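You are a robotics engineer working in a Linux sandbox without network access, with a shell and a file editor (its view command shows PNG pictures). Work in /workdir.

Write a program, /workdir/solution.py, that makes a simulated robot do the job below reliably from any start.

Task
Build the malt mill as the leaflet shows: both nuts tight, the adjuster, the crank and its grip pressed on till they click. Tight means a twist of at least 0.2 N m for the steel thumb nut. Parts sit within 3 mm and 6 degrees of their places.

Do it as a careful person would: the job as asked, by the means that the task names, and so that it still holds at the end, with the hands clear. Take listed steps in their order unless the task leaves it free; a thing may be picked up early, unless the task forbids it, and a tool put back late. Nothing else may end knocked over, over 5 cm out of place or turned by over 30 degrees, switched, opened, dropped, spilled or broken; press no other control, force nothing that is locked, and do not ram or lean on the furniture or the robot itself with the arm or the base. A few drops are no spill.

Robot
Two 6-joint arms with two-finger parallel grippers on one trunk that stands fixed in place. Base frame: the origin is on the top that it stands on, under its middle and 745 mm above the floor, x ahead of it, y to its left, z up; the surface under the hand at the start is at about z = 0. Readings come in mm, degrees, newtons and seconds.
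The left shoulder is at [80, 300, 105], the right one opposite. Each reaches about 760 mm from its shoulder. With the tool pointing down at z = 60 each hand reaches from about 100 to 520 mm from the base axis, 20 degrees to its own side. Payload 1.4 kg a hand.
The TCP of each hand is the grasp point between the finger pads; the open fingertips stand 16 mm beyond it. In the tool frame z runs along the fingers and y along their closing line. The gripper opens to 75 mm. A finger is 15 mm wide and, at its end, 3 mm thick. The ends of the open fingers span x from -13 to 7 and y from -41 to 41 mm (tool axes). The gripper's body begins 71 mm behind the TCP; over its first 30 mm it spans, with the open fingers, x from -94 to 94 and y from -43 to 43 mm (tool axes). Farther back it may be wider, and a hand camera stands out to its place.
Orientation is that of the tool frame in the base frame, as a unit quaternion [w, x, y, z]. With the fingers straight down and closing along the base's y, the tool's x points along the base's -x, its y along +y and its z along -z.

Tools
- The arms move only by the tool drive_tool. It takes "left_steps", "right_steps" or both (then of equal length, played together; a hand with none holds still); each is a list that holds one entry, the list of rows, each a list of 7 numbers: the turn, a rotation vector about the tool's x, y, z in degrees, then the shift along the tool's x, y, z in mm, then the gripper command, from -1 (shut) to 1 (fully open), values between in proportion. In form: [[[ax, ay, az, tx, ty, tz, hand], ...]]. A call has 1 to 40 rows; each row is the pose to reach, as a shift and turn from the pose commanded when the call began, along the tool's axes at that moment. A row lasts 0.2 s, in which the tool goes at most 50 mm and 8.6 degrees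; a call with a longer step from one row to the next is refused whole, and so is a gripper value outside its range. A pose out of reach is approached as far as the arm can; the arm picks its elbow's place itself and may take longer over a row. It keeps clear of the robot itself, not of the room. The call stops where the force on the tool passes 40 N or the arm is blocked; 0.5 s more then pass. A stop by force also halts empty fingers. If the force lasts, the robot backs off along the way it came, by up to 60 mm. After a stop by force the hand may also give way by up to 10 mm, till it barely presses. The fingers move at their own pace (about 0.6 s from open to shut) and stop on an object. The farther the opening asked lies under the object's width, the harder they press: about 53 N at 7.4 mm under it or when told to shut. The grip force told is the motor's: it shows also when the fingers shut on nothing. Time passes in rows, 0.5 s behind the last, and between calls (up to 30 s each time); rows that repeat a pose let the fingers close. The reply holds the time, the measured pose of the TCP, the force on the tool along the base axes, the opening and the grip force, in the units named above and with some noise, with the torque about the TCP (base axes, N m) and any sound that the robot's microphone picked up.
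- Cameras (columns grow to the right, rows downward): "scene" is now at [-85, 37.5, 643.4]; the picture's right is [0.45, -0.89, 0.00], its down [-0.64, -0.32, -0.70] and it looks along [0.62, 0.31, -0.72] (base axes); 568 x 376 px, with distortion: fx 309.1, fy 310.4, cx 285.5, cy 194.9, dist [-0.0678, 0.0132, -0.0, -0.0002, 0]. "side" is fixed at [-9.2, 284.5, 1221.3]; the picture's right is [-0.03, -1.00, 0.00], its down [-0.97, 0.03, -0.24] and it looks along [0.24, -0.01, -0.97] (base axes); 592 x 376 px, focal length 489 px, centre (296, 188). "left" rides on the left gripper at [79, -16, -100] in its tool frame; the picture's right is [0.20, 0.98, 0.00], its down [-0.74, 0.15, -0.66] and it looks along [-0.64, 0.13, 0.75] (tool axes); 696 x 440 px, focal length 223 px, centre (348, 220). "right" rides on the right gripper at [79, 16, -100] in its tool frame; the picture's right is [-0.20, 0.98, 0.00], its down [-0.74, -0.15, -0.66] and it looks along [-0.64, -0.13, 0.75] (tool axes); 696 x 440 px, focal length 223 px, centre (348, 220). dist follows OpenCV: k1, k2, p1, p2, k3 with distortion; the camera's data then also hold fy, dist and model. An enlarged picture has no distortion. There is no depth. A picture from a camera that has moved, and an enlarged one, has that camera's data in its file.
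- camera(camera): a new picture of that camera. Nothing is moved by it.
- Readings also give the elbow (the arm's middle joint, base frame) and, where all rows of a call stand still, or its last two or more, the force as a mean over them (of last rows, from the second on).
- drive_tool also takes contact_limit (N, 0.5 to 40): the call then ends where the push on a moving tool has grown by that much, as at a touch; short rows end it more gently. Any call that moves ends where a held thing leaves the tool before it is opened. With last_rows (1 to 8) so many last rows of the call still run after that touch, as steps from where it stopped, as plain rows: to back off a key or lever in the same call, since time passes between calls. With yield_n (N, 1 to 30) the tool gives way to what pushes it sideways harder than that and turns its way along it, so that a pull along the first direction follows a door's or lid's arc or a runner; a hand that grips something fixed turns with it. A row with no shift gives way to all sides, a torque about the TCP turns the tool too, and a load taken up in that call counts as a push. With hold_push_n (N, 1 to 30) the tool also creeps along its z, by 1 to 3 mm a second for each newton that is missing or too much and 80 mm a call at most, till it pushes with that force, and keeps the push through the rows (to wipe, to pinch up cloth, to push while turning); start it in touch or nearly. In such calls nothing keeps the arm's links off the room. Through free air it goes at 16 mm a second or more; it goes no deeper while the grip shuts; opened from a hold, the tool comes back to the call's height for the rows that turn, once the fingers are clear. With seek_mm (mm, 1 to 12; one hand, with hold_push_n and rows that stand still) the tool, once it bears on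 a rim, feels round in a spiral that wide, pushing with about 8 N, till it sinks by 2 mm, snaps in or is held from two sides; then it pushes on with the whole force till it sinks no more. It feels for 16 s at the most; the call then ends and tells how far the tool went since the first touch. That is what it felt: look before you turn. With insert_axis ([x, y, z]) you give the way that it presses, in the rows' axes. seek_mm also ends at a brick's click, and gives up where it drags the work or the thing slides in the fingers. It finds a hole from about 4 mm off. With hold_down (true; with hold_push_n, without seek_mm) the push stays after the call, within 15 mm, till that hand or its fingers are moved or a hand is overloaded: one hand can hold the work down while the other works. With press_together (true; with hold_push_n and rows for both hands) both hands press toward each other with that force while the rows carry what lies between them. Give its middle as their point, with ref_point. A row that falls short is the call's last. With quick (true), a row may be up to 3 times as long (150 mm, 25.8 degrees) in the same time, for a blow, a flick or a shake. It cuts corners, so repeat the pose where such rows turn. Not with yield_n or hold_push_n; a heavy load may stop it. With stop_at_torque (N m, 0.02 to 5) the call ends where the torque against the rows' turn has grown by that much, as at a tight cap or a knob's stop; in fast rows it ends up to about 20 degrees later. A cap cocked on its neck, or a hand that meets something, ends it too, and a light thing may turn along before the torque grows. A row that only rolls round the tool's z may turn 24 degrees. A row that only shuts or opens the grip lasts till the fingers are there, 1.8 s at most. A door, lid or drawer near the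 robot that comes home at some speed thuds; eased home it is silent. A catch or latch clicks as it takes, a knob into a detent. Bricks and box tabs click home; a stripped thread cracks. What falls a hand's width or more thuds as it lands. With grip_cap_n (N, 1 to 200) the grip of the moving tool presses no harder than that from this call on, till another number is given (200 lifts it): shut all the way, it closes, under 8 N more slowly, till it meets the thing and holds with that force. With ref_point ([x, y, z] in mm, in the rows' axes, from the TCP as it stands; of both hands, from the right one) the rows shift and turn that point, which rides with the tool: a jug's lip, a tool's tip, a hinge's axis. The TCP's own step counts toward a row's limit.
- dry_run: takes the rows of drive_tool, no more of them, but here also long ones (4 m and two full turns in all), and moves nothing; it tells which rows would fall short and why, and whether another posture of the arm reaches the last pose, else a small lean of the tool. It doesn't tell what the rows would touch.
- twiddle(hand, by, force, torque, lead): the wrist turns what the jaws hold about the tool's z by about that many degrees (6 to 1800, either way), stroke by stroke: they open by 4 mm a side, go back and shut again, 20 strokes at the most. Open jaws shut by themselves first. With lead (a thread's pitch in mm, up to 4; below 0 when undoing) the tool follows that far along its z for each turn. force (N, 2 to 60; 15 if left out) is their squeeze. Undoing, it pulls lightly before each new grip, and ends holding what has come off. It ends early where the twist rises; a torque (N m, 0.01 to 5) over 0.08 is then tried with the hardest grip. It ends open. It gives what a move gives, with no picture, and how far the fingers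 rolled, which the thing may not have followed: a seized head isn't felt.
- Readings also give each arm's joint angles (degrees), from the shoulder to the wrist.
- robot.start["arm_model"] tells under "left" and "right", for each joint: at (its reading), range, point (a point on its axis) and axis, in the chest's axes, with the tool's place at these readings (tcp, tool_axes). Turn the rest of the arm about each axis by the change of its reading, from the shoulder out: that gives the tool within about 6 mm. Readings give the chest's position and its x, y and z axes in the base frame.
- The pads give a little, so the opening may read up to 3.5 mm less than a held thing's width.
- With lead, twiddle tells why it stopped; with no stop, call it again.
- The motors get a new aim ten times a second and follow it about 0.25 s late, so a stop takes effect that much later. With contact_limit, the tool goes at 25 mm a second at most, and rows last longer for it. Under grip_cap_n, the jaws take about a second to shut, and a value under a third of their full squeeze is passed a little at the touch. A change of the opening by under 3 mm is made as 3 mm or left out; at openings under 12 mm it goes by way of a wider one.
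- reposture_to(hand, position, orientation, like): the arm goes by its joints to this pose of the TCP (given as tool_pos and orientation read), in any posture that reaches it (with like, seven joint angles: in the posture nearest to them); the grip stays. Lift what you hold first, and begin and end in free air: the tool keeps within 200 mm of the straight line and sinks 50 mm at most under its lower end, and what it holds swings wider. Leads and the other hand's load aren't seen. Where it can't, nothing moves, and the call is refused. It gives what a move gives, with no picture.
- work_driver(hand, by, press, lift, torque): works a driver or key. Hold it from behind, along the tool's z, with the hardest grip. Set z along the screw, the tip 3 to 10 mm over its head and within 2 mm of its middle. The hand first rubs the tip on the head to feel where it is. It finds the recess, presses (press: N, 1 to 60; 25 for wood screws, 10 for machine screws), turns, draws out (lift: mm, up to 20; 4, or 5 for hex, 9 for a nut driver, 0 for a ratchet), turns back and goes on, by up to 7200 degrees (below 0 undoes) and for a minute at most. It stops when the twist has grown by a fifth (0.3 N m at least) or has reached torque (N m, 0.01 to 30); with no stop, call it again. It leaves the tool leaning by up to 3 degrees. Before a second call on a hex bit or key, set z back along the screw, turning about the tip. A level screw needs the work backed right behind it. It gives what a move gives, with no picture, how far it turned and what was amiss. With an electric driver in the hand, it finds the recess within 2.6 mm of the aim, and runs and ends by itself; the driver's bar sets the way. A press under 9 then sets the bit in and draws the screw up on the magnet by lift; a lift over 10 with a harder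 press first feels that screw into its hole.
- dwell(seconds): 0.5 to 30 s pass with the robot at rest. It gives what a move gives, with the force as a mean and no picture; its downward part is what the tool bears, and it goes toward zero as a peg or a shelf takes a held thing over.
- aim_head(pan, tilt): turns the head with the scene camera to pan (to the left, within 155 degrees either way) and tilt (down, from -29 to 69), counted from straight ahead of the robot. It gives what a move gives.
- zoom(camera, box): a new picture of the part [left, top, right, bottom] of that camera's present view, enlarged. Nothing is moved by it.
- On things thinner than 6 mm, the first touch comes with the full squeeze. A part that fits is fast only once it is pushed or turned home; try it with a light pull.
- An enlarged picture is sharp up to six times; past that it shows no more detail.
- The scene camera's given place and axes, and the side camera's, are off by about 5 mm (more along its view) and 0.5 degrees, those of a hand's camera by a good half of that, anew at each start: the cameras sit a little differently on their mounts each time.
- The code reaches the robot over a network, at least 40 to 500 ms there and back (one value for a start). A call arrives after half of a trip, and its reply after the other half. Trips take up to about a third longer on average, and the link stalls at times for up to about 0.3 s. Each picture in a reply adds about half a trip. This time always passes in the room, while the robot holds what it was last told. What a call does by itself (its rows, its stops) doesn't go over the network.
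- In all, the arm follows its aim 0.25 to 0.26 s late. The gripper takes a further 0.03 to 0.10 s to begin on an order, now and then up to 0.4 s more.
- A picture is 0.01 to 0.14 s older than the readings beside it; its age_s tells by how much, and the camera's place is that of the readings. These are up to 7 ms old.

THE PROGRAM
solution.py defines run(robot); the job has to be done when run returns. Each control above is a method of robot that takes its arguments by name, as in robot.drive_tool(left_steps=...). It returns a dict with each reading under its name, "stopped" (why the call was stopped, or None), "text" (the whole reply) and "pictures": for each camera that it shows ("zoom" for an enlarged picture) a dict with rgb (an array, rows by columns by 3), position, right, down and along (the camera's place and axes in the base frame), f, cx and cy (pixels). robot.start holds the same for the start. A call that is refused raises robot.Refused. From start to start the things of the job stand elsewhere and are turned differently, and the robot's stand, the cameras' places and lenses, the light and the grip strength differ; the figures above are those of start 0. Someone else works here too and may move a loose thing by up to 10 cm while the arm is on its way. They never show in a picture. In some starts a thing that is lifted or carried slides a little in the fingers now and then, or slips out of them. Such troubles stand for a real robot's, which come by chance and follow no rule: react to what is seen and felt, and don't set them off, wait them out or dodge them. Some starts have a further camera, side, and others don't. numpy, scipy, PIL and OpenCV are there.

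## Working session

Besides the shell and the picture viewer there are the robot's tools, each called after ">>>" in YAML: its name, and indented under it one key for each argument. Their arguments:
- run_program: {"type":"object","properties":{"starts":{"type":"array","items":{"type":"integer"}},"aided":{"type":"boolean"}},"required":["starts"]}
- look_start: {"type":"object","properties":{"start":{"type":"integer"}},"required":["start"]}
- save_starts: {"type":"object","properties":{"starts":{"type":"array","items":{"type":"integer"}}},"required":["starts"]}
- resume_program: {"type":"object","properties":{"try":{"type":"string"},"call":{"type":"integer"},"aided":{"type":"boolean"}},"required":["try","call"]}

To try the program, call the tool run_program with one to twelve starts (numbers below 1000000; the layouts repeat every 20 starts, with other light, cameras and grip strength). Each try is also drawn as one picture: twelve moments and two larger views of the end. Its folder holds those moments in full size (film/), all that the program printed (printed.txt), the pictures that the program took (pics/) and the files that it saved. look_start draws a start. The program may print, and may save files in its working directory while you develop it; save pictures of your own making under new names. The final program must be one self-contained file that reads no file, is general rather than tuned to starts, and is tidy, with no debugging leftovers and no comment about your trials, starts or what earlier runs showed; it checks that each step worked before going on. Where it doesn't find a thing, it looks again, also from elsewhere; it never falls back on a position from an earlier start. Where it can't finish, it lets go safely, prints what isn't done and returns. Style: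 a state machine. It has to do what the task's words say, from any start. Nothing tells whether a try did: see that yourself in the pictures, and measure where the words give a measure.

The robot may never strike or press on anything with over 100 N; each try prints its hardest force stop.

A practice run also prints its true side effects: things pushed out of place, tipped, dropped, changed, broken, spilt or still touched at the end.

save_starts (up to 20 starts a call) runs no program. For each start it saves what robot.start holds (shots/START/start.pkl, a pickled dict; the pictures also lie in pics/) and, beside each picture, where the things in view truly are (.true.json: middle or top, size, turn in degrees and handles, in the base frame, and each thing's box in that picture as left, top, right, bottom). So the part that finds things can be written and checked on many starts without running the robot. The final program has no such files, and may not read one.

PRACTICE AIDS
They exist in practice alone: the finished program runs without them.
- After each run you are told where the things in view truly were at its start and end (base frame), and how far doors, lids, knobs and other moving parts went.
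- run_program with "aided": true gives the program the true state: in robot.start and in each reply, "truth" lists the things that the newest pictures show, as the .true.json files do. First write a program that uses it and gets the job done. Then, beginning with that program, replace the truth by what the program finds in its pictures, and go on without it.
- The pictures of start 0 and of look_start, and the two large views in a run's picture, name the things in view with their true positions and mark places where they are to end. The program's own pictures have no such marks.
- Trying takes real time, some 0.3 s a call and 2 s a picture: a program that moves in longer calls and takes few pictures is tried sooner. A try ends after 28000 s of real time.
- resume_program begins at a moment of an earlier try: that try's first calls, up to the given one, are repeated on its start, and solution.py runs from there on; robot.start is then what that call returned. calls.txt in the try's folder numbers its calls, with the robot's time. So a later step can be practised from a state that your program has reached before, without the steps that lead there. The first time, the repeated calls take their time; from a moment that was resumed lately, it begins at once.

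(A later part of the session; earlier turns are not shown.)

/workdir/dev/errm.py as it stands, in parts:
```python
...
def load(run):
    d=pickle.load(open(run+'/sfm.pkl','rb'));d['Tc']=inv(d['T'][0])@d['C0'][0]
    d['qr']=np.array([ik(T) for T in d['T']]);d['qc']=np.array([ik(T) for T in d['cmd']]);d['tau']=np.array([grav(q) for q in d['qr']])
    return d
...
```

>>> run_program:
  starts: [907,910,918,919,909,912,904,901]

```text
start 907: the program ran to its end; ended at 2343 s after 1134 calls; force stops 0; side effects: none; picture: runs/040_start907/film.png
truly, at the start (base frame, mm): bronze bush middle [234.0, 468.0, 20.0], turned -127.0 degrees; bronze bush middle [394.0, 711.0, 8.0], turned 47.0 degrees; bronze bush middle [394.0, 526.0, 20.0], turned 22.0 degrees; bronze bush middle [217.0, 335.0, 20.0], turned 28.0 degrees; long drive roller middle [521.0, 484.0, 28.0], turned -24.0 degrees; short idler roller middle [430.0, 735.0, 16.0], turned -30.0 degrees; white thrust ring middle [345.0, 559.0, 17.0], turned -17.0 degrees; black spacer tube middle [470.0, 150.0, 59.0], turned -90.0 degrees; white thrust ring middle [278.0, 677.0, 17.0], turned 82.0 degrees; black spacer tube middle [470.0, 80.0, 59.0], turned -90.0 degrees; red end plate middle [460.0, 320.0, 27.0], turned -90.0 degrees; steel thumb nut middle [278.0, 164.0, 20.0], turned 71.0 degrees; steel thumb nut middle [278.0, 81.0, 20.0], turned -36.0 degrees; yellow gap adjuster middle [312.0, 40.0, 20.0], turned 90.0 degrees; green crank middle [394.0, 155.0, 23.0], turned 122.0 degrees; wooden crank grip middle [150.0, 121.0, 12.0], turned -46.0 degrees
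truly, at the end (base frame, mm): bronze bush middle [315.0, 304.0, 41.0], turned 171.0 degrees; bronze bush middle [315.0, 305.0, 144.0], turned -22.0 degrees; bronze bush middle [314.0, 336.0, 41.0], turned 68.0 degrees; bronze bush middle [314.0, 338.0, 144.0], turned -31.0 degrees; long drive roller middle [314.0, 337.0, 106.0], turned -86.0 degrees; short idler roller middle [315.0, 305.0, 100.0], turned 122.0 degrees; white thrust ring middle [314.0, 338.0, 130.0], turned -27.0 degrees; black spacer tube middle [315.0, 381.0, 88.0], turned -94.0 degrees; white thrust ring middle [315.0, 305.0, 130.0], turned 14.0 degrees; black spacer tube middle [314.0, 260.0, 88.0], turned -46.0 degrees; red end plate middle [315.0, 321.0, 140.0], turned -90.0 degrees; steel thumb nut middle [315.0, 261.0, 153.0], turned 38.0 degrees; steel thumb nut middle [315.0, 381.0, 153.0], turned -131.0 degrees; yellow gap adjuster middle [315.0, 305.0, 163.0], turned 119.0 degrees; green crank middle [314.0, 389.0, 194.0], turned -90.0 degrees; wooden crank grip middle [315.0, 440.0, 222.0], turned 168.0 degrees
The mill is built.

start 910: the program ran to its end; ended at 2173 s after 1119 calls; force stops 0; side effects: none; picture: runs/040_start910/film.png
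truly, at the start (base frame, mm): bronze bush middle [262.0, 579.0, 20.0], turned -107.0 degrees; bronze bush middle [368.0, 609.0, 20.0], turned 24.0 degrees; bronze bush middle [232.0, 260.0, 20.0], turned -46.0 degrees; bronze bush middle [238.0, 651.0, 20.0], turned 30.0 degrees; long drive roller middle [482.0, 434.0, 28.0], turned 68.0 degrees; short idler roller middle [363.0, 518.0, 28.0], turned -91.0 degrees; white thrust ring middle [418.0, 674.0, 17.0], turned 139.0 degrees; black spacer tube middle [470.0, 150.0, 59.0], turned -90.0 degrees; white thrust ring middle [382.0, 465.0, 17.0], turned 146.0 degrees; black spacer tube middle [470.0, 80.0, 59.0], turned -90.0 degrees; red end plate middle [460.0, 320.0, 27.0], turned -90.0 degrees; steel thumb nut middle [337.0, 135.0, 20.0], turned 179.0 degrees; steel thumb nut middle [255.0, 135.0, 20.0], turned -15.0 degrees; yellow gap adjuster middle [314.0, 55.0, 20.0], turned -65.0 degrees; green crank middle [413.0, 95.0, 23.0], turned -80.0 degrees; wooden crank grip middle [151.0, 38.0, 11.0], turned 54.0 degrees
truly, at the end (base frame, mm): bronze bush middle [314.0, 305.0, 41.0], turned -24.0 degrees; bronze bush middle [313.0, 305.0, 144.0], turned -16.0 degrees; bronze bush middle [314.0, 338.0, 144.0], turned 39.0 degrees; bronze bush middle [314.0, 337.0, 41.0], turned 38.0 degrees; long drive roller middle [314.0, 338.0, 106.0], turned 60.0 degrees; short idler roller middle [313.0, 305.0, 100.0], turned 135.0 degrees; white thrust ring middle [313.0, 304.0, 130.0], turned 147.0 degrees; black spacer tube middle [314.0, 381.0, 88.0], turned -103.0 degrees; white thrust ring middle [314.0, 338.0, 130.0], turned 131.0 degrees; black spacer tube middle [315.0, 261.0, 88.0], turned -49.0 degrees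; red end plate middle [314.0, 321.0, 140.0], turned -90.0 degrees; steel thumb nut middle [314.0, 261.0, 153.0], turned 156.0 degrees; steel thumb nut middle [315.0, 381.0, 153.0], turned -116.0 degrees; yellow gap adjuster middle [313.0, 305.0, 163.0], turned 109.0 degrees; green crank middle [315.0, 389.0, 194.0], turned -91.0 degrees; wooden crank grip middle [316.0, 440.0, 222.0], turned -153.0 degrees
The mill is built.

start 918: the program ran to its end; ended at 2297 s after 1193 calls; force stops 0; side effects: none; picture: runs/040_start918/film.png
truly, at the start (base frame, mm): bronze bush middle [390.0, 643.0, 20.0], turned -168.0 degrees; bronze bush middle [266.0, 636.0, 20.0], turned 113.0 degrees; bronze bush middle [411.0, 470.0, 20.0], turned 96.0 degrees; bronze bush middle [312.0, 665.0, 20.0], turned -147.0 degrees; long drive roller middle [475.0, 441.0, 28.0], turned -75.0 degrees; short idler roller middle [501.0, 627.0, 28.0], turned -145.0 degrees; white thrust ring middle [158.0, 738.0, 5.0], turned 102.0 degrees; black spacer tube middle [470.0, 150.0, 59.0], turned -90.0 degrees; white thrust ring middle [358.0, 484.0, 17.0], turned 2.0 degrees; black spacer tube middle [470.0, 80.0, 59.0], turned -90.0 degrees; red end plate middle [460.0, 320.0, 27.0], turned -90.0 degrees; steel thumb nut middle [271.0, 172.0, 20.0], turned 46.0 degrees; steel thumb nut middle [275.0, 74.0, 20.0], turned -104.0 degrees; yellow gap adjuster middle [326.0, 184.0, 20.0], turned -59.0 degrees; green crank middle [360.0, 116.0, 23.0], turned -154.0 degrees; wooden crank grip middle [489.0, -90.0, 12.0], turned -117.0 degrees
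truly, at the end (base frame, mm): bronze bush middle [316.0, 304.0, 144.0], turned 154.0 degrees; bronze bush middle [316.0, 336.0, 41.0], turned 127.0 degrees; bronze bush middle [316.0, 304.0, 41.0], turned -146.0 degrees; bronze bush middle [315.0, 337.0, 144.0], turned 157.0 degrees; long drive roller middle [316.0, 337.0, 106.0], turned 175.0 degrees; short idler roller middle [316.0, 304.0, 100.0], turned 149.0 degrees; white thrust ring middle [316.0, 304.0, 130.0], turned -49.0 degrees; black spacer tube middle [315.0, 260.0, 88.0], turned -56.0 degrees; white thrust ring middle [315.0, 337.0, 130.0], turned -87.0 degrees; black spacer tube middle [316.0, 380.0, 88.0], turned -106.0 degrees; red end plate middle [315.0, 320.0, 140.0], turned -91.0 degrees; steel thumb nut middle [315.0, 380.0, 153.0], turned -56.0 degrees; steel thumb nut middle [315.0, 260.0, 153.0], turned -115.0 degrees; yellow gap adjuster middle [316.0, 304.0, 163.0], turned -51.0 degrees; green crank middle [317.0, 388.0, 194.0], turned -91.0 degrees; wooden crank grip middle [317.0, 439.0, 222.0], turned 178.0 degrees
step 3: stopped in row 6 (left hand): the held thing left the tool; the commanded pose is now the measured one
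step 15: stopped in row 24 (left hand): the held thing left the tool; the commanded pose is now the measured one
The mill is built.

start 919: the program ran to its end; ended at 2329 s after 1173 calls; force stops 0; side effects: none; picture: runs/040_start919/film.png
truly, at the start (base frame, mm): bronze bush middle [393.0, 624.0, 20.0], turned -15.0 degrees; bronze bush middle [284.0, 721.0, 8.0], turned -106.0 degrees; bronze bush middle [413.0, 546.0, 20.0], turned 137.0 degrees; bronze bush middle [297.0, 627.0, 20.0], turned 157.0 degrees; long drive roller middle [460.0, 443.0, 28.0], turned -125.0 degrees; short idler roller middle [488.0, 641.0, 28.0], turned 28.0 degrees; white thrust ring middle [232.0, 505.0, 17.0], turned 126.0 degrees; black spacer tube middle [470.0, 150.0, 59.0], turned -90.0 degrees; white thrust ring middle [402.0, 494.0, 17.0], turned -84.0 degrees; black spacer tube middle [470.0, 80.0, 59.0], turned -90.0 degrees; red end plate middle [460.0, 320.0, 27.0], turned -90.0 degrees; steel thumb nut middle [275.0, 47.0, 20.0], turned 32.0 degrees; steel thumb nut middle [420.0, 137.0, 20.0], turned -94.0 degrees; yellow gap adjuster middle [336.0, 183.0, 20.0], turned 129.0 degrees; green crank middle [335.0, 60.0, 23.0], turned 76.0 degrees; wooden crank grip middle [501.0, 201.0, 24.0], turned -91.0 degrees
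truly, at the end (base frame, mm): bronze bush middle [316.0, 336.0, 41.0], turned 22.0 degrees; bronze bush middle [315.0, 304.0, 144.0], turned -150.0 degrees; bronze bush middle [316.0, 338.0, 144.0], turned 112.0 degrees; bronze bush middle [315.0, 303.0, 41.0], turned 42.0 degrees; long drive roller middle [316.0, 337.0, 107.0], turned 173.0 degrees; short idler roller middle [315.0, 304.0, 100.0], turned 53.0 degrees; white thrust ring middle [316.0, 338.0, 130.0], turned 28.0 degrees; black spacer tube middle [315.0, 260.0, 88.0], turned -57.0 degrees; white thrust ring middle [315.0, 304.0, 130.0], turned -138.0 degrees; black spacer tube middle [316.0, 380.0, 88.0], turned -110.0 degrees; red end plate middle [315.0, 321.0, 140.0], turned -91.0 degrees; steel thumb nut middle [315.0, 260.0, 153.0], turned 29.0 degrees; steel thumb nut middle [315.0, 380.0, 153.0], turned -72.0 degrees; yellow gap adjuster middle [315.0, 304.0, 163.0], turned 147.0 degrees; green crank middle [317.0, 389.0, 194.0], turned -90.0 degrees; wooden crank grip middle [317.0, 440.0, 222.0], turned 150.0 degrees
The mill is built.

start 909: the program ran to its end; ended at 2306 s after 1205 calls; force stops 0; side effects: none; picture: runs/040_start909/film.png
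truly, at the start (base frame, mm): bronze bush middle [339.0, 636.0, 20.0], turned -32.0 degrees; bronze bush middle [268.0, 458.0, 20.0], turned -150.0 degrees; bronze bush middle [418.0, 603.0, 20.0], turned -22.0 degrees; bronze bush middle [429.0, 497.0, 20.0], turned 64.0 degrees; long drive roller middle [509.0, 481.0, 28.0], turned 3.0 degrees; short idler roller middle [481.0, 639.0, 28.0], turned 60.0 degrees; black spacer tube middle [470.0, 150.0, 59.0], turned -90.0 degrees; white thrust ring middle [335.0, 471.0, 17.0], turned -2.0 degrees; black spacer tube middle [470.0, 80.0, 59.0], turned -90.0 degrees; red end plate middle [460.0, 320.0, 27.0], turned -90.0 degrees; steel thumb nut middle [279.0, 152.0, 20.0], turned 178.0 degrees; steel thumb nut middle [282.0, 99.0, 20.0], turned -22.0 degrees; yellow gap adjuster middle [444.0, 27.0, 20.0], turned 89.0 degrees; green crank middle [366.0, 155.0, 23.0], turned -141.0 degrees; wooden crank grip middle [485.0, -38.0, 24.0], turned -72.0 degrees; sugar drops carton middle [365.0, -270.0, 11.0], turned -86.0 degrees
truly, at the end (base frame, mm): bronze bush middle [316.0, 304.0, 41.0], turned 67.0 degrees; bronze bush middle [316.0, 336.0, 41.0], turned 33.0 degrees; bronze bush middle [316.0, 305.0, 144.0], turned -21.0 degrees; bronze bush middle [316.0, 338.0, 144.0], turned 67.0 degrees; long drive roller middle [316.0, 337.0, 107.0], turned -179.0 degrees; short idler roller middle [316.0, 305.0, 100.0], turned 114.0 degrees; black spacer tube middle [315.0, 380.0, 88.0], turned -83.0 degrees; white thrust ring middle [316.0, 338.0, 130.0], turned -54.0 degrees; black spacer tube middle [315.0, 260.0, 88.0], turned -40.0 degrees; red end plate middle [315.0, 320.0, 140.0], turned -90.0 degrees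; steel thumb nut middle [315.0, 380.0, 153.0], turned 87.0 degrees; steel thumb nut middle [315.0, 260.0, 153.0], turned -46.0 degrees; yellow gap adjuster middle [316.0, 305.0, 163.0], turned -115.0 degrees; green crank middle [317.0, 389.0, 194.0], turned -91.0 degrees; wooden crank grip middle [317.0, 440.0, 222.0], turned 146.0 degrees; sugar drops carton middle [365.0, -270.0, 11.0], turned -86.0 degrees
step 4: the short roller is gone from its place
step 15: the crank is gone from its place
The mill is built.

start 912: the program ran to its end; ended at 2078 s after 896 calls; force stops 0; side effects: none; picture: runs/040_start912/film.png
truly, at the start (base frame, mm): bronze bush middle [359.0, 666.0, 20.0], turned -1.0 degrees; bronze bush middle [129.0, 335.0, 8.0], turned 2.0 degrees; bronze bush middle [189.0, 632.0, 20.0], turned -1.0 degrees; bronze bush middle [372.0, 446.0, 20.0], turned -122.0 degrees; long drive roller middle [458.0, 634.0, 28.0], turned 35.0 degrees; short idler roller middle [459.0, 579.0, 28.0], turned -146.0 degrees; white thrust ring middle [196.0, 572.0, 17.0], turned -31.0 degrees; black spacer tube middle [420.0, 150.0, 59.0], turned -90.0 degrees; white thrust ring middle [274.0, 727.0, 5.0], turned 49.0 degrees; black spacer tube middle [420.0, 80.0, 59.0], turned -90.0 degrees; red end plate middle [410.0, 320.0, 27.0], turned -90.0 degrees; steel thumb nut middle [257.0, 82.0, 20.0], turned -114.0 degrees; steel thumb nut middle [271.0, 32.0, 20.0], turned -25.0 degrees; yellow gap adjuster middle [283.0, 176.0, 20.0], turned 31.0 degrees; green crank middle [320.0, 80.0, 46.0], turned 90.0 degrees; wooden crank grip middle [86.0, 66.0, 11.0], turned -17.0 degrees
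truly, at the end (base frame, mm): bronze bush middle [266.0, 304.0, 41.0], turned -115.0 degrees; bronze bush middle [122.0, 400.0, 9.0], turned 24.0 degrees; bronze bush middle [265.0, 337.0, 41.0], turned -13.0 degrees; bronze bush middle [265.0, 337.0, 144.0], turned -20.0 degrees; long drive roller middle [265.0, 337.0, 106.0], turned 41.0 degrees; short idler roller middle [266.0, 304.0, 100.0], turned 178.0 degrees; white thrust ring middle [265.0, 337.0, 130.0], turned -112.0 degrees; black spacer tube middle [266.0, 380.0, 89.0], turned -100.0 degrees; white thrust ring middle [265.0, 304.0, 130.0], turned -92.0 degrees; black spacer tube middle [265.0, 260.0, 89.0], turned -16.0 degrees; red end plate middle [266.0, 319.0, 140.0], turned 90.0 degrees; steel thumb nut middle [257.0, 82.0, 20.0], turned -114.0 degrees; steel thumb nut middle [271.0, 32.0, 20.0], turned -25.0 degrees; yellow gap adjuster middle [283.0, 176.0, 20.0], turned 31.0 degrees; green crank middle [320.0, 80.0, 46.0], turned 90.0 degrees; wooden crank grip middle [86.0, 66.0, 11.0], turned -17.0 degrees
step 1: the bush is gone from its place
step 1: stopped in row 6 (left hand): the held thing left the tool; the commanded pose is now the measured one
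step 11: no way to draw the bush into the open
step 11: no way to grasp the bush
step 11: the bush is gone from its place
step 11: no way to grasp the bush
step 11: the bush is gone from its place
step 11: no way to grasp the bush
step 11: the arm falls short
step 11: no way to grasp the bush
step 11: the bush is gone from its place
Not done: bush, nut, nut, adjuster, crank, grip

start 904: the program ran to its end; ended at 2129 s after 1131 calls; force stops 0; side effects: none; picture: runs/040_start904/film.png
truly, at the start (base frame, mm): bronze bush middle [201.0, 704.0, 8.0], turned -104.0 degrees; bronze bush middle [303.0, 452.0, 20.0], turned 117.0 degrees; bronze bush middle [287.0, 676.0, 20.0], turned 103.0 degrees; bronze bush middle [297.0, 633.0, 20.0], turned 64.0 degrees; long drive roller middle [477.0, 645.0, 28.0], turned 97.0 degrees; short idler roller middle [448.0, 699.0, 66.0], turned -28.0 degrees; white thrust ring middle [404.0, 479.0, 17.0], turned 121.0 degrees; black spacer tube middle [470.0, 150.0, 59.0], turned -90.0 degrees; white thrust ring middle [355.0, 460.0, 17.0], turned -68.0 degrees; black spacer tube middle [470.0, 80.0, 59.0], turned -90.0 degrees; red end plate middle [460.0, 320.0, 27.0], turned -90.0 degrees; steel thumb nut middle [292.0, 172.0, 20.0], turned -104.0 degrees; steel thumb nut middle [411.0, 112.0, 20.0], turned 103.0 degrees; yellow gap adjuster middle [330.0, 20.0, 20.0], turned -143.0 degrees; green crank middle [370.0, 80.0, 46.0], turned 90.0 degrees; wooden crank grip middle [208.0, 70.0, 24.0], turned 176.0 degrees
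truly, at the end (base frame, mm): bronze bush middle [315.0, 336.0, 41.0], turned 125.0 degrees; bronze bush middle [315.0, 304.0, 144.0], turned 106.0 degrees; bronze bush middle [315.0, 338.0, 144.0], turned 67.0 degrees; bronze bush middle [315.0, 304.0, 41.0], turned -47.0 degrees; long drive roller middle [315.0, 337.0, 106.0], turned 150.0 degrees; short idler roller middle [316.0, 304.0, 100.0], turned -41.0 degrees; white thrust ring middle [316.0, 304.0, 130.0], turned -44.0 degrees; black spacer tube middle [316.0, 380.0, 88.0], turned -87.0 degrees; white thrust ring middle [315.0, 338.0, 130.0], turned -36.0 degrees; black spacer tube middle [315.0, 261.0, 88.0], turned -41.0 degrees; red end plate middle [315.0, 321.0, 140.0], turned -91.0 degrees; steel thumb nut middle [315.0, 260.0, 153.0], turned -156.0 degrees; steel thumb nut middle [315.0, 380.0, 153.0], turned 136.0 degrees; yellow gap adjuster middle [316.0, 304.0, 163.0], turned -112.0 degrees; green crank middle [315.0, 389.0, 194.0], turned -90.0 degrees; wooden crank grip middle [315.0, 439.0, 222.0], turned -107.0 degrees
The mill is built.

start 901: the program ran to its end; ended at 2251 s after 1236 calls; force stops 0; side effects: none; picture: runs/040_start901/film.png
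truly, at the start (base frame, mm): bronze bush middle [210.0, 488.0, 20.0], turned -38.0 degrees; bronze bush middle [226.0, 380.0, 20.0], turned -32.0 degrees; bronze bush middle [373.0, 532.0, 20.0], turned -87.0 degrees; bronze bush middle [275.0, 613.0, 20.0], turned -130.0 degrees; long drive roller middle [467.0, 652.0, 28.0], turned -101.0 degrees; short idler roller middle [473.0, 461.0, 28.0], turned 67.0 degrees; white thrust ring middle [230.0, 720.0, 5.0], turned 90.0 degrees; black spacer tube middle [470.0, 150.0, 59.0], turned -90.0 degrees; white thrust ring middle [182.0, 756.0, 5.0], turned -113.0 degrees; black spacer tube middle [470.0, 80.0, 59.0], turned -90.0 degrees; red end plate middle [460.0, 320.0, 27.0], turned -90.0 degrees; steel thumb nut middle [311.0, 175.0, 20.0], turned 19.0 degrees; steel thumb nut middle [292.0, 22.0, 20.0], turned 43.0 degrees; yellow gap adjuster middle [285.0, 76.0, 20.0], turned -177.0 degrees; green crank middle [385.0, 117.0, 23.0], turned 62.0 degrees; wooden crank grip middle [429.0, -88.0, 11.0], turned 33.0 degrees
truly, at the end (base frame, mm): bronze bush middle [315.0, 338.0, 144.0], turned -105.0 degrees; bronze bush middle [315.0, 337.0, 41.0], turned -106.0 degrees; bronze bush middle [315.0, 304.0, 144.0], turned -116.0 degrees; bronze bush middle [315.0, 304.0, 41.0], turned 117.0 degrees; long drive roller middle [315.0, 337.0, 106.0], turned 132.0 degrees; short idler roller middle [315.0, 304.0, 100.0], turned 112.0 degrees; white thrust ring middle [316.0, 337.0, 130.0], turned 69.0 degrees; black spacer tube middle [315.0, 380.0, 88.0], turned -107.0 degrees; white thrust ring middle [315.0, 304.0, 130.0], turned 122.0 degrees; black spacer tube middle [314.0, 260.0, 88.0], turned -41.0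 degrees; red end plate middle [314.0, 321.0, 140.0], turned -90.0 degrees; steel thumb nut middle [314.0, 261.0, 153.0], turned -23.0 degrees; steel thumb nut middle [315.0, 381.0, 153.0], turned -52.0 degrees; yellow gap adjuster middle [315.0, 304.0, 163.0], turned -3.0 degrees; green crank middle [315.0, 389.0, 194.0], turned -90.0 degrees; wooden crank grip middle [314.0, 439.0, 223.0], turned -129.0 degrees
step 5: the ring is not where it was
step 5: the ring is gone from its place
The mill is built.
```

```bash
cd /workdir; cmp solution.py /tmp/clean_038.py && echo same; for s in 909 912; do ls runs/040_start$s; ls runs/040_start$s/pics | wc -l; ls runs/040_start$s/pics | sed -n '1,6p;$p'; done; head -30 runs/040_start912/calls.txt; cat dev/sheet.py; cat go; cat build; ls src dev
```

```text
same
calls.txt
film
film.png
pics
printed.txt
solution.py
670
000_left.json
000_left.png
000_right.json
000_right.png
000_scene.json
000_scene.png
993_zoom.png
calls.txt
film
film.png
pics
printed.txt
solution.py
650
000_left.json
000_left.png
000_right.json
000_right.png
000_scene.json
000_scene.png
956_zoom.png
1 0.8 s reposture_to
2 3.7 s drive_tool
3 8.3 s drive_tool
4 8.5 s zoom
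5 11.6 s drive_tool
6 11.8 s zoom
7 15.3 s drive_tool
8 15.4 s zoom
9 19.3 s drive_tool
10 19.5 s zoom
11 24.0 s drive_tool
12 24.1 s zoom
13 28.1 s drive_tool
14 28.2 s zoom
15 31.6 s drive_tool
16 31.8 s zoom
17 36.3 s drive_tool
18 36.4 s zoom
19 40.3 s drive_tool
20 40.4 s zoom
21 43.9 s drive_tool
22 44.0 s zoom
23 48.4 s drive_tool
24 48.5 s zoom
25 52.1 s drive_tool
26 52.3 s zoom
27 53.9 s drive_tool
28 61.8 s drive_tool
29 61.9 s zoom
30 64.6 s drive_tool
import sys
from PIL import Image, ImageDraw
def sheet(fs,name='/tmp/a.png',cols=3,W=1560,labels=None):
    ims=[Image.open(f) if isinstance(f,str) else (f if isinstance(f,Image.Image) else Image.fromarray(f)) for f in fs]
    w=W//cols;h=int(max(w*i.size[1]/i.size[0] for i in ims))
    S=Image.new('RGB',(w*cols,h*((len(ims)+cols-1)//cols)))
    for k,i in enumerate(ims):
        j=i.convert('RGB').resize((w,int(w*i.size[1]/i.size[0])),Image.LANCZOS)
        t=labels[k] if labels else (fs[k].split('/')[-1] if isinstance(fs[k],str) else str(k))
        ImageDraw.Draw(j).text((3,3),str(t),fill=(255,255,0))
        S.paste(j,((k%cols)*w,(k//cols)*h))
    S.save(name)
if __name__=='__main__': sheet(sys.argv[3:],cols=int(sys.argv[1]),W=int(sys.argv[2]))
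#!/bin/bash
# ./go UNTIL [run:call ...]   env: CLS FIX SUB
u=$1; shift; d=""; for a in "$@"; do s=${a#*start}; d="$d ${s%%:*}:'$a',"; done
[ -n "$d" ] && st="{$d}" || st=None
printf "import sys;sys.path.insert(0,'/workdir/dev')\nimport h\ndef run(robot): h.run(robot,until=$u,state=$st${CLS:+,cls=h.$CLS}${FIX:+,fix=h.$FIX}${SUB:+,subset=$SUB})\n" > /workdir/solution.py
#!/usr/bin/env python
"""./build [out]: src -> one clean file"""
import ast,glob,re,sys
src=''.join(open(f).read() for f in sorted(glob.glob('/workdir/src/*.py')))
tree=ast.parse(src);lines=src.split('\n');drop=set()
for n in ast.walk(tree):
    if isinstance(n,ast.Expr) and isinstance(n.value,ast.Call) and re.match(r'\s*(log\(|LOG\.)',lines[n.lineno-1]):
        drop|=set(range(n.lineno-1,n.end_lineno))
drop|={i for i,l in enumerate(lines) if l.endswith('# dev')}
out='\n'.join(l for i,l in enumerate(lines) if i not in drop)
ast.parse(out)
open(sys.argv[1] if len(sys.argv)>1 else '/workdir/solution.py','w').write(out)
print(len(out.split('\n')),'lines; over 120:',sum(len(l)>120 for l in out.split('\n')),'; leftovers:',re.findall(r'\b(?:log|LOG|describe|traceback|open)\b[(.\[]',re.sub(r'np\.log\(','',out)))
dev:
__pycache__
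b1.py
b10.py
b11.py
b12.py
b2.py
b3.py
b4.py
b5.py
b6.py
b7.py
b8.py
b9.py
body.pkl
c1.py
cal0.py
clean_038.py.bak
d1.py
d10.py
d2.py
d3.py
d4.py
d5.py
d6.py
d9.py
dims.py
e1.py
e2.py
e3.py
e4.py
e5.py
e6.py
e7.py
ed.py
errm.py
exp0.py
f1.py
fake.py
g1.py
h.py
h_old.py
kin0.py
lib.py
n1.py
old_sift_calib.py
p1.py
p2.py
p3.py
p4.py
p5.py
q1.py
q2.py
q3.py
q4.py
q5.py
q6.py
q7.py
q8.py
q9.py
r1.py
r2.py
s1.py
s2.py
sfm.py
sheet.py
t1.py
t10.py
t11.py
t12.py
t13.py
t14.py
t15.py
t16.py
t17.py
t18.py
t19.py
t2.py
t20.py
t21.py
t22.py
t23.py
t24.py
t25.py
t26.py
t27.py
t28.py
t29.py
t3.py
t30.py
t31.py
t32.py
t33.py
t34.py
t4.py
t5.py
t6.py
t7.py
t8.py
t9.py
t_cal.py
trk.py
trk2.py
true_fits.pkl
u1.py

src:
a_head.py
b_kin.py
c_calib.py
d_shapes.py
e_vision.py
f_parts.py
g_room.py
h_arm.py
i_eye.py
j_find.py
k_plan.py
l_hand.py
m_builder.py
```

View /workdir/runs/040_start912/film.png

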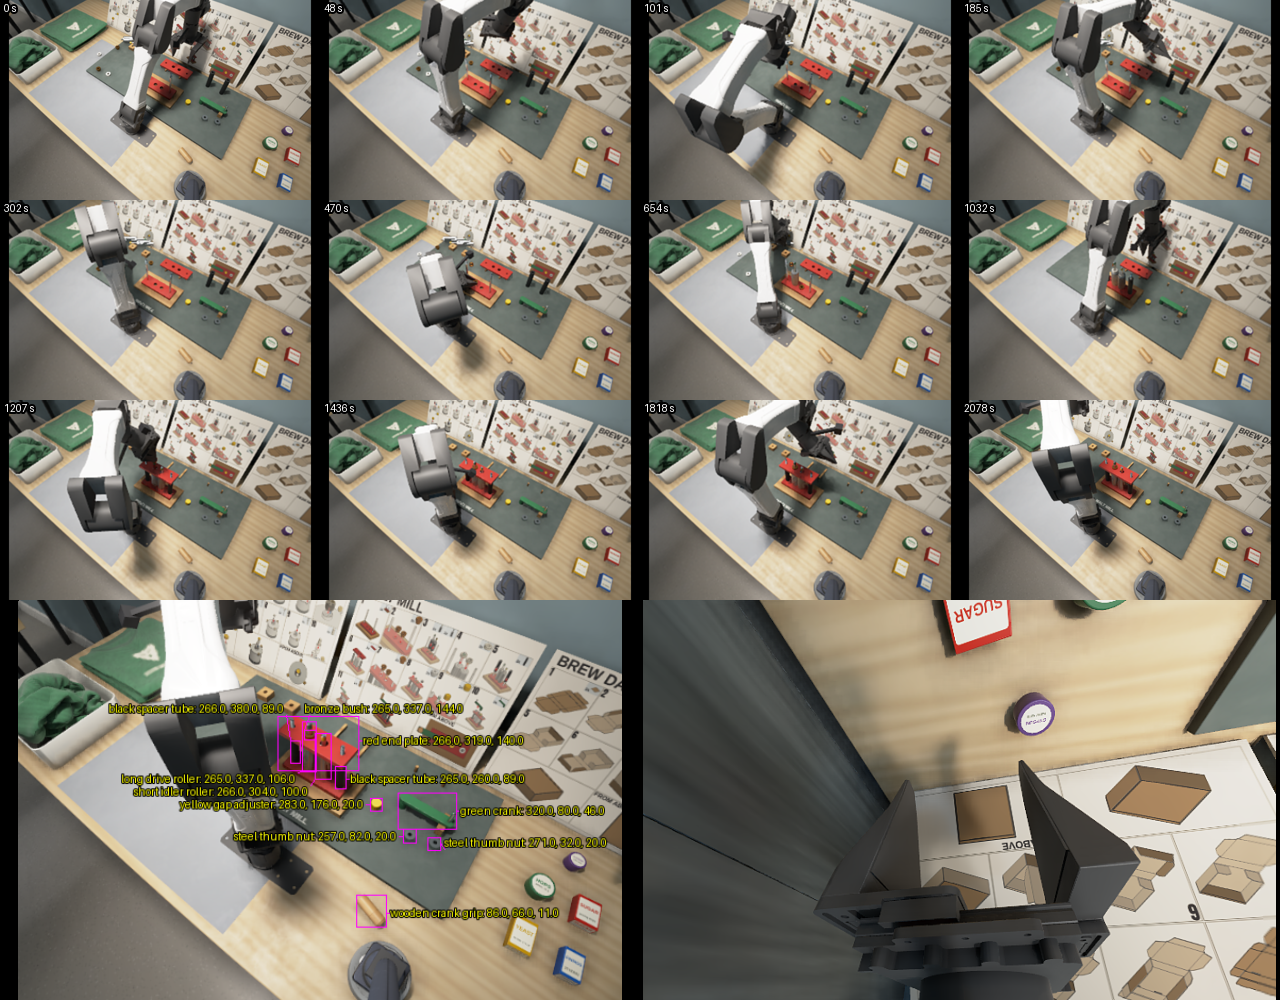

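```bash
cd /workdir; python - <<'E'
import json,glob,re
import numpy as np
for s in (912,):
    calls=[l.split() for l in open(f'runs/040_start{s}/calls.txt')]
    print(len(calls), calls[-1])
    fs=sorted(glob.glob(f'runs/040_start{s}/pics/*_zoom.json'),key=lambda f:int(f.split('/')[-1].split('_')[0]))
    print(open(fs[5]).read()[:600])
    for f in fs[175:]:
        d=json.load(open(f))
        k=[k for k in d]
        p=np.array(d['position']);a=np.array(d['along'])
        t=(10-p[2])/a[2]
        print(f.split('/')[-1][:-10],np.round(p).astype(int),np.round((p+t*a)[:2]).astype(int),int(d.get('f',0)),end=' | ')
E
```

```text
896 ['896', '2077.9', 's', 'zoom']
{"position": [186.7, 124.3, 323.3], "right": [-0.6944, 0.3474, -0.6302], "down": [-0.016, 0.8681, 0.4962], "along": [0.7194, 0.3547, -0.5971], "f": 426.9, "cx": 86.9, "cy": 151.1, "age_s": 0.03}
518 [322 186 158] [1243 -846] 568 | 521 [327 181 135] [1093 -679] 539 | 525 [331 171 108] [ 911 -481] 493 | 529 [331 170 135] [1073 -650] 519 | 531 [146 200 297] [2440 1296] 515 | 533 [145 200 266] [2174 1176] 382 | 534 [145 200 266] [2174 1176] 776 | 556 [109 176 199] [747 282] 480 | 557 [109 176 199] [747 282] 658 | 560 [326 289 216] [578 284] 522 | 561 [326 289 216] [578 284] 272 | 563 [323 424 190] [611 396] 463 | 565 [388 397 170] [429 264] 365 | 568 [388 394 155] [424 273] 349 | 570 [388 394 138] [420 288] 329 | 574 [388 394 165] [426 265] 332 | 576 [282 242 315] [297 541] 333 | 578 [260 243 294] [271 518] 322 | 579 [260 243 294] [271 519] 884 | 598 [113 198 219] [2539  678] 419 | 599 [113 198 219] [2539  678] 616 | 601 [316 431 180] [384 399] 868 | 602 [316 431 180] [384 399] 273 | 604 [340 524 168] [547 494] 606 | 606 [316 397 174] [389 492] 1338 | 609 [318 394 158] [382 478] 1252 | 611 [317 392 141] [374 467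] 1155 | 615 [318 391 169] [386 481] 1294 | 617 [142 572 160] [330 617] 1294 | 625 [183 588 192] [333 711] 722 | 626 [183 588 192] [333 711] 333 | 628 [232 499 169] [315 585] 772 | 630 [215 617 192] [207 588] 1338 | 633 [217 616 178] [211 589] 1326 | 636 [223 614 162] [219 590] 1338 | 640 [223 614 190] [218 584] 1338 | 643 [136 401 245] [216997 -89621] 1338 | 645 [136 402 215] [-69739  29908] 349 | 646 [136 402 215] [-69739  29908] 1012 | 661 [136 403 180] [-16345   7349] 332 | 662 [136 403 180] [-16345   7347] 1044 | 701 [115 388 222] [1460  411] 408 | 702 [115 388 222] [1460  411] 1044 | 704 [104 355 215] [182 497] 897 | 705 [104 355 215] [182 497] 416 | 707 [219 315 211] [139 595] 808 | 711 [397 404 394] [444 480] 355 | 714 [404 260 288] [312 575] 288 | 716 [195 280 204] [177 582] 804 | 717 [195 280 204] [177 582] 403 | 719 [150 418 214] [ 54 468] 1001 | 723 [460 437 385] [393 532] 404 | 725 [433 307 311] [388 545] 308 | 727 [160 353 201] [172 449] 846 | 728 [160 353 201] [172 449] 320 | 730 [ 60 419 187] [119 468] 796 | 736 [181 306 144] [104 389] 1242 | 743 [130 386 160] [ 72 553] 753 | 744 [130 386 160] [ 72 553] 351 | 746 [187 473 149] [ 64 548] 663 | 750 [446 414 386] [414 536] 378 | 752 [386 406 307] [386 489] 247 | 755 [223 412 335] [309 647] 458 | 757 [181 501 358] [ 44 736] 524 | 759 [ 32 489 326] [163 697] 414 | 761 [-42 416 449] [ 78 834] 556 | 763 [198 470 337] [345 408] 503 | 765 [ 82 400 169] [146 501] 663 | 766 [ 82 400 169] [146 501] 293 | 768 [175 306 129] [119 459] 715 | 774 [451 259 350] [471 198] 323 | 776 [394 261 300] [379 178] 252 | 778 [125 396 166] [120 467] 660 | 779 [125 396 166] [120 467] 268 | 781 [  8 435 152] [155 543] 604 | 786 [174 296 126] [118 421] 1212 | 794 [152 401 128] [ 22 503] 580 | 795 [152 401 128] [ 22 503] 269 | 797 [190 478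 127] [ 50 502] 580 | 801 [442 378 367] [402 550] 338 | 803 [416 266 280] [398 469] 244 | 806 [212 388 322] [280 640] 441 | 808 [151 453 315] [123 742] 423 | 810 [  4 463 356] [220 682] 473 | 812 [ 55 496 383] [298 559] 535 | 815 [196 439 348] [ 59 613] 485 | 817 [194 410 321] [  3 609] 1338 | 818 [194 410 321] [  3 609] 558 | 820 [180 284 282] [209 771] 1071 | 822 [171 393 176] [144 574] 580 | 823 [171 394 176] [144 574] 318 | 825 [154 317 121] [179 512] 606 | 830 [106 181 364] [918 562] 335 | 832 [123 230 256] [521 213] 293 | 835 [122  -9 325] [308 -89] 423 | 837 [220 -51 334] [ 501 -121] 442 | 839 [366 -52 336] [706 -10] 419 | 841 [427  55 367] [716 107] 499 | 843 [309  76 333] [467 199] 436 | 845 [153 139 356] [392 153] 430 | 847 [208 213 357] [377 368] 495 | 849 [321 281 348] [318 467] 482 | 851 [377 276 346] [484 484] 458 | 853 [398 390 330] [576 651] 437 | 855 [291 418 324] [422 616] 432 | 857 [142 463 362] [394 460] 448 | 859 [121 532 352] [287 553] 467 | 861 [262 546 372] [479 509] 476 | 863 [382 558 372] [717 558] 469 | 866 [452 701 364] [ 272 1002] 463 | 868 [314 730 368] [ 188 1025] 493 | 870 [157 766 348] [  25 1015] 456 | 873 [293 202 337] [363 233] 570 | 874 [293 202 337] [363 232] 445 | 876 [137 143 276] [776  -1] 633 | 878 [123  90 312] [251 158] 825 | 879 [123  90 312] [251 158] 512 | 881 [ 49 223 230] [ 331 -436] 991 | 883 [218 233 321] [568 381] 1125 | 884 [218 234 321] [568 382] 353 | 886 [ 74 405 277] [947 509] 944 | 888 [ 88 452 302] [416 561] 1012 | 889 [ 88 452 302] [416 561] 409 | 891 [247 405 360] [324 364] 1338 | 893 [125 394 183] [153 548] 706 | 894 [125 394 183] [153 548] 292 | 896 [ 12 389 147] [ 76 527] 658 | 898 [205 320 160] [ 94 476] 1338 | 903 [196 318 135] [104 445] 1316 | 908 [187 318 113] [113 421] 1197 | 916 [399 483 386] [393 570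] 358 | 918 [434 292 268] [334 543] 273 | 920 [162 362 169] [ 79 564] 609 | 921 [162 362 169] [ 79 564] 350 | 923 [167 465 154] [ 21 488] 699 | 928 [455 299 356] [518 237] 314 | 930 [101 282 272] [1465  294] 378 | 932 [ 99 391 179] [208 440] 702 | 933 [ 99 391 179] [208 440] 330 | 935 [-11 401 119] [233 504] 591 | 940 [184 330 133] [ 93 442] 1212 | 942 [184 331 133] [ 93 442] 1212 | 949 [167 430 155] [ 10 539] 609 | 950 [167 430 155] [ 10 539] 291 | 952 [204 521 137] [ -6 521] 691 | 956 [131 557 384] [830 397] 258 | 
```

```bash
cd /workdir; sed -n 1562,1836p solution.py
```

```text
# ---------------------------------------------------------------- choosing grasps

FINGER_FACE = np.array([[1, 0, 6.5], [0, 1, 16], [-0.85, 0.53, 13.9], [0, -1, 14]])  # a x + b z <= c
LIFT = 25.0
PAD_POINTS = np.array([[0, 0, 13], [-0.5, 0, 10], [-1.5, 0, 6], [-3, 0, 0]])
BLANK_PICTURE = dict(rgb=np.zeros((*PICTURE[::-1], 3), np.uint8), f=FOCAL, cx=PICTURE[0] / 2, cy=PICTURE[1] / 2)
BLANK_VIEW = View(BLANK_PICTURE, stance=None)
BLANK_VIEW.tool, BLANK_VIEW.camera = np.eye(4), CAMERA_MOUNT


@dataclass
class Grasp:
    kind: Kind
    frame: np.ndarray  # the tool in the part's frame
    width: float
    flaw: float

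    @cached_property
    def doubt(self):
        """How unsure the hand's camera stays of the sideways place of the held part's lower end."""
        view, pad = BLANK_VIEW.moved(self.frame), apply(self.frame, PAD_POINTS[1])
        view.opening = self.width
        points, _, normals = view.outline(self.kind.shape, np.eye(4), 2.5)
        slopes = pixel_slopes(view, points, normals, pad) * view.mm_per_pixel(pad)
        evidence = slopes.T @ slopes * 133 / max(len(points), 12)
        spread = np.linalg.inv(evidence + np.linalg.inv(spread_along(self.frame, [2, 5, 2, 3, 1, 3])))
        lever = np.c_[np.radians(np.cross(np.eye(3), -pad)).T, np.eye(3)][:2]
        return np.sqrt(np.trace(lever @ spread @ lever.T))


@cache
def grasps_of(kind):
    """The grasps that hold a part, each with a figure for how poorly."""
    grasps = []
    for band in kind.bands:
        heights = np.linspace(band.low + 2, band.high - 2, int(np.sqrt(band.high - band.low)) + 2)
        height, tilt, point, side = grid(heights, np.arange(-180, 180, 10), range(len(PAD_POINTS)),
                                         [0] if kind.is_round else [0, 180])
        frames = turn(2, side) @ shift(np.outer(height, UP)) @ turn(1, 180 + tilt) @ shift(-PAD_POINTS[point])
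        along = np.arange(band.low + 0.25, band.high, 0.5)
        on_finger = apply(inverse(frames), np.outer(along, UP))[..., ::2]
        touch = np.all(on_finger @ FINGER_FACE[:, :2].T < FINGER_FACE[:, 2], -1)
        chord = touch.sum(1) / 2 + 0.1
        lever = length(apply(band.frame, np.outer(touch @ along / (2 * chord), UP)) - kind.centre)
        wrench = kind.weight * lever / chord / 3
        flaws = 25 / chord + wrench + 0.15 * np.maximum(PAD_POINTS[point, 2] - 6, 0)
        frames, finger = band.frame @ frames, FINGER_BALLS + [0, band.width / 2 + 0.5, 0, 0]
        balls = np.r_[finger, finger * [1, -1, 1, 1], HAND_BALLS + [0, 0, 0, 3], [[*CAMERA_MOUNT[:3, 3], 32]]]
        free = np.all(kind.shape.distance(apply(frames, balls[:, :3])) > balls[:, 3], 1)
        usable = np.flatnonzero(free & (chord > 4.5) & (wrench < 7))
        grasps += [Grasp(kind, frames[i], band.width, flaws[i]) for i in usable]
    return grasps


@dataclass(eq=False)
class Spot:
    """Where a part is taken or left: poses that are all as good, its way up from there, and how hard it is pressed.

    So that the wrist reaches that high, the part may lean about an axis: a little on the spot, more higher up.
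    """
    frames: np.ndarray
    rise: float
    push: float = 0.0
    leans: tuple = (0, 0)
    axis: np.ndarray = field(default_factory=UP.copy)
    sways: bool = False  # whether it has to stay in sight beside the held part

    def lift(self, height):
        """The move that takes the part this far up its way."""
        origin, lean = self.frames[0, :3, 3], np.interp(height, (20, 31), self.leans)
        return from_twist(np.r_[lean * self.axis, origin + height * UP]) @ shift(-origin)


def alike(thing, step=12):
    """The poses in which a part is the same as in its own."""
    kind, frames = thing.kind, thing.frame[None]
    if kind.reversible:
        frames = np.concatenate([frames, frames @ shift(kind.centre) @ turn(0, 180) @ shift(np.negative(kind.centre))])
    turns = spins(step if kind.is_round else 180 if kind is PLATE else 360)
    return (frames[:, None] @ turns).reshape(-1, 4, 4)


def backing_way(tools):
    """The way in which open fingers leave a part: between upwards and backwards, but not sideways."""
    across = tools[..., :3, 1]
    return unit(unit(UP - across * across[..., 2:]) - tools[..., :3, 2])


def strain(calibration, tools, push=0.0):
    """The posture for each pose of the tool, and how awkward it is; infinite where the joints do not get there."""
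    joints = calibration.solve(tools)
    room = joint_room(joints - calibration.errors[0])
    if push:
        room[room > 0] = np.minimum(room[room > 0], joint_room(calibration.command(joints[room > 0], Load(push * UP))))
    return joints, np.where(room > 2, 12 / np.maximum(room, 2), np.inf)


def hardships(room, spot, grasps, others, slack):
    """For each grasp, how hard it is at its best on the spot, and the part's pose for that."""
    def tightness(joints, *slacks):
        """A figure for how little room the hand has, with the fingers this far off the part; infinite without any."""
        gaps = np.full(costs.shape, FAR)
        for width, slack in itertools.product(set(widths), slacks):
            rows, columns = np.nonzero(np.isfinite(costs) & (widths == width)[:, None])
            for first in range(0, len(rows), 500):
                some = rows[first:first + 500], columns[first:first + 500]
                gaps[some] = np.minimum(gaps[some], room.gaps(joints[some], width + 2 * slack, things=others).min(1))
            costs[gaps <= 0.8] = np.inf
        return 10 / (np.abs(gaps) + 1)

    upright = spot.frames[None] @ np.array([grasp.frame for grasp in grasps])[:, None]
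    tools, heights = spot.lift(0) @ upright, np.linspace(spot.rise, 20, max(round(spot.rise / 18), 1))
    stages = [tools, shift(25 * backing_way(tools)) @ tools]
    stages += [spot.lift(height) @ upright for height in [*heights, *[8] * (spot.push > 0)]]
    postures, costs = zip(*[strain(room.calibration, stage, spot.push * (stage is tools)) for stage in stages])
    costs, widths = np.max(costs, 0), np.array([grasp.width for grasp in grasps])
    costs[apply(tools, HAND_BALLS[::4, :3])[..., 2].min(-1) < 12] = np.inf
    there = np.maximum(tightness(postures[0], slack, -0.5), tightness(postures[1], slack))
    above = np.max([tightness(joints, -0.5) for joints in postures[2:]], 0)
    costs += there + above if spot.push else np.maximum(there, above)
    for row in np.flatnonzero(np.isfinite(costs).any(1) & (spot.push > 0)):
        hides_seat = (grasps[row].frame[:3, :3] @ DEEP)[2] < -0.93
        costs[row] += 10 * max(grasps[row].doubt - 0.8, 0) ** 2 + 12 * hides_seat * spot.sways
    if spot.push > 15:  # a hard push wants the fingers on the part's axis, and the camera looking down at its seat
        costs += 0.3 * length(np.array([grasp.frame[:2, 3] for grasp in grasps]))[:, None]
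        costs += 20 * np.maximum(tools[..., 2, :3] @ DEEP + 0.1, 0)
    costs += np.maximum(np.sum(tools[..., :3, :3] * room.dislike, (-1, -2)), 0)
    return costs.min(1), spot.frames[costs.argmin(1)]


@dataclass
class Plan:
    """How a part is moved: the grasp, how wide the fingers open, its poses before and after, and its way up."""
    cost: float
    grasp: Grasp
    opening: float
    source: np.ndarray
    target: np.ndarray
    spot: Spot
    rise: float = LIFT


def free_place(room, bench, part):
    """The place on the mat with most room around it, well within the arm's reach."""
    x, y = grid(np.arange(-100, 81, 20), np.arange(-300, 301, 20))
    places = apply(bench.frame, np.c_[x, y, np.full(len(x), MAT_TOP)])
    spaces = [thing.distance(places + 5 * UP) for thing in room.things if thing not in (part, bench)]
    fixtures = apply(bench.frame, [*STANDS, CRANK_REST, (100, 0, MAT_TOP)])
    spaces += [length(places - fixture) - 30 for fixture in fixtures]
    worth = np.minimum(np.min(spaces, 0), 130) - 0.3 * np.abs(length((places - ARM_FOOT)[:, :2]) - 330)
    return places[worth.argmax()]


def stages_of(room, bench, part):
    """The spots on the mat where a part may be put down."""
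    place, kind = free_place(room, bench, part), part.kind
    return [Spot(alike(Thing(kind, shift(place + UP) @ turn(2, yaw) @ kind.resting(turns)), 90), LIFT)
            for turns in kind.stages for yaw in range(0, 360, 30)]


def anywhere(room, bench, part):
    """All spots on the mat as one."""
    return Spot(np.concatenate([spot.frames for spot in stages_of(room, bench, part)]), LIFT)


def anyhow(room, bench, part):
    """Spots over the mat for a part that keeps its present lean, from touching it to a little above."""
    low = shift([*-part.middle()[:2], -part.skin()[:, 2].min()]) @ part.frame
    return [Spot(shift(free_place(room, bench, part) + height * UP) @ spins(15) @ low, LIFT) for height in (1, 12, 24)]


def plan_move(room, bench, part, goal, rise=LIFT):
    """The first move on a part's easiest way to its goal, which may lead over the mat to grasp it anew, or None."""
    kind, others = part.kind, room.without(part)
    grasps, plans = grasps_of(kind), []
    flaws = np.array([grasp.flaw for grasp in grasps])
    spots = [Spot(alike(part), rise), goal] + stages_of(room, bench, part)
    for slack in (5, 2.5):
        table = []
        for count in (2, len(spots)):
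            table += [hardships(room, spot, grasps, others, slack) for spot in spots[len(table):count]]
            costs = np.array([cost for cost, _ in table])
            moves = costs[:, None] + costs[None] + flaws + 10 / slack
            totals, before = dijkstra(moves.min(-1) + 5 + 2 * kind.weight, indices=1, return_predecessors=True)
            if np.isfinite(totals[0]):
                best, after = moves[0, before[0]].argmin(), before[0]
                plans.append(Plan(totals[0], grasps[best], grasps[best].width + 2 * slack, table[0][1][best],
                                  table[after][1][best], spots[after], rise))
                if totals[0] - 2 * kind.weight < (25 if count == 2 else 55):
                    return plans[-1]
    return min(plans, key=lambda plan: plan.cost, default=None)


def plan_hold(room, part, push):
    """How a part is best held where it is, to press on it."""
    spot, grasps = Spot(alike(part), 5, push), grasps_of(part.kind)
    costs, frames = hardships(room, spot, grasps, room.without(part), 5)
    best = np.argmin(costs + [grasp.flaw for grasp in grasps])
    if not np.isfinite(costs[best]):
        raise Trouble(f"no way to hold the {part.kind.name}")
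    return Plan(costs[best], grasps[best], grasps[best].width + 10, frames[best], frames[best], spot)


def goals_of(step, frame):
    """The spots where the hand may leave the part of a step, whose seat is at the frame; the best first."""
    seat = Thing(step.kind, frame @ shift(step.drop * UP))
    across = unit(np.cross(seat.middle() - ARM_FOOT, UP))
    rise, sways = step.entry - step.drop + 5, step.loose_host in ROLLERS
    return [Spot(alike(seat), rise, step.push, leans, across, sways) for leans in step.leans]


STROKE_OPENING, FINGERTIP = 33.0, np.array([0, 0, 16.0])


def plan_strokes(room, nut, seat):
    """The grasp with which a nut can be turned farthest on its way down, and the first and last angle of that."""
    others, options = room.without(nut), []
    turns = turn(2, np.arange(0, -360, -5))
    for grasp in grasps_of(NUT):
        if grasp.frame[2, 2] < -0.5 and grasp.flaw < 4:
            free = np.ones(len(turns), bool)
            for height in (0, 8):
                joints, costs = strain(room.calibration, seat @ shift(height * UP) @ turns @ grasp.frame)
                free &= costs < 3
                if free.any():
                    free[free] = room.gaps(joints[free], STROKE_OPENING, things=others).min(1) > 3
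            reaches = [np.argmin(np.roll(free, -first)) for first in range(len(free))]
            first, reach = -5.0 * np.argmax(reaches), 5.0 * (max(reaches) - 1)
            options.append((reach - 15 * grasp.flaw + room.random.normal(0, 3), grasp, first, first - reach))
    _, grasp, first, last = max(options, key=lambda option: option[0])
    if first - last < 30:
        raise Trouble("no room to turn the nut")
    return grasp, first, last


def plan_poke(room, points):
    """The pose of the tool in which the shut fingertips press best from above on one of the points."""
    point, yaw, tilt = grid(range(len(points)), np.arange(0, 360, 10), np.arange(-60, 61, 5))
    tools = shift(points[point]) @ turn(2, yaw) @ turn(1, 180 + tilt) @ shift(-FINGERTIP)
    joints, costs = strain(room.calibration, shift(15 * UP) @ tools)
    costs += strain(room.calibration, tools, CLICK_PUSH)[1] + 0.05 * np.abs(tilt)
    usable = np.flatnonzero(np.isfinite(costs))
    gaps = room.gaps(joints[usable], SHUT).min(1)
    if not np.any(gaps > 1):
        raise Trouble("no way to press on the part")
    return tools[usable[np.argmin(costs[usable] + 30 / np.maximum(gaps, 0.1))]]


def plan_drag(room, part):
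    """The pose of the tool with its shut fingertips on a part, and the shift that takes the part within its grasp."""
    others, skin, options = room.without(part), part.skin(), []
    yaw, tilt, roll = grid(np.arange(0, 360, 15), np.arange(-40, 41, 10), np.arange(-30, 31, 15))
    tools = (shift([*part.middle()[:2], skin[:, 2].max()]) @ turn(2, yaw) @ turn(1, 180 + tilt) @ turn(0, roll)
             @ shift(-FINGERTIP))
    for way in apply(spins(15), [[55, 0, 0], [85, 0, 0]]).reshape(-1, 3) if np.ptp(skin[:, 2]) < 40 else []:
        moves, costs = shift(np.linspace(0, way, 6)), 0.03 * (np.abs(tilt) + np.abs(roll) + length(way))
        passes = [Thing(part.kind, shift(3 * UP) @ move @ part.frame) for move in moves[1:]]
        if passes[-1].middle()[0] < ARM_FOOT[0] or min(thing.gap(others) for thing in passes) < 1:
            continue
        for move in moves:
            joints, strains = strain(room.calibration, move @ tools)
            usable = np.isfinite(costs + strains)
            gaps = room.gaps(joints[usable], SHUT, things=others).min(1, initial=FAR)
            costs[~usable] = np.inf
            costs[usable] += np.where(gaps > 4, strains[usable] + 10 / np.maximum(gaps, 4), np.inf)
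        if np.isfinite(costs.min()):
            end = Spot(alike(Thing(part.kind, moves[-1] @ part.frame)), LIFT)
            ease = hardships(room, end, grasps_of(part.kind), others, 5)[0].min()
            options.append((costs.min() + 3 * ease, tools[costs.argmin()], way))
    cost, tool, way = min(options, key=lambda option: option[0], default=(np.inf, None, None))
    if not np.isfinite(cost):
        raise Trouble(f"no way to draw the {part.kind.name} into the open")
    return tool, way
```

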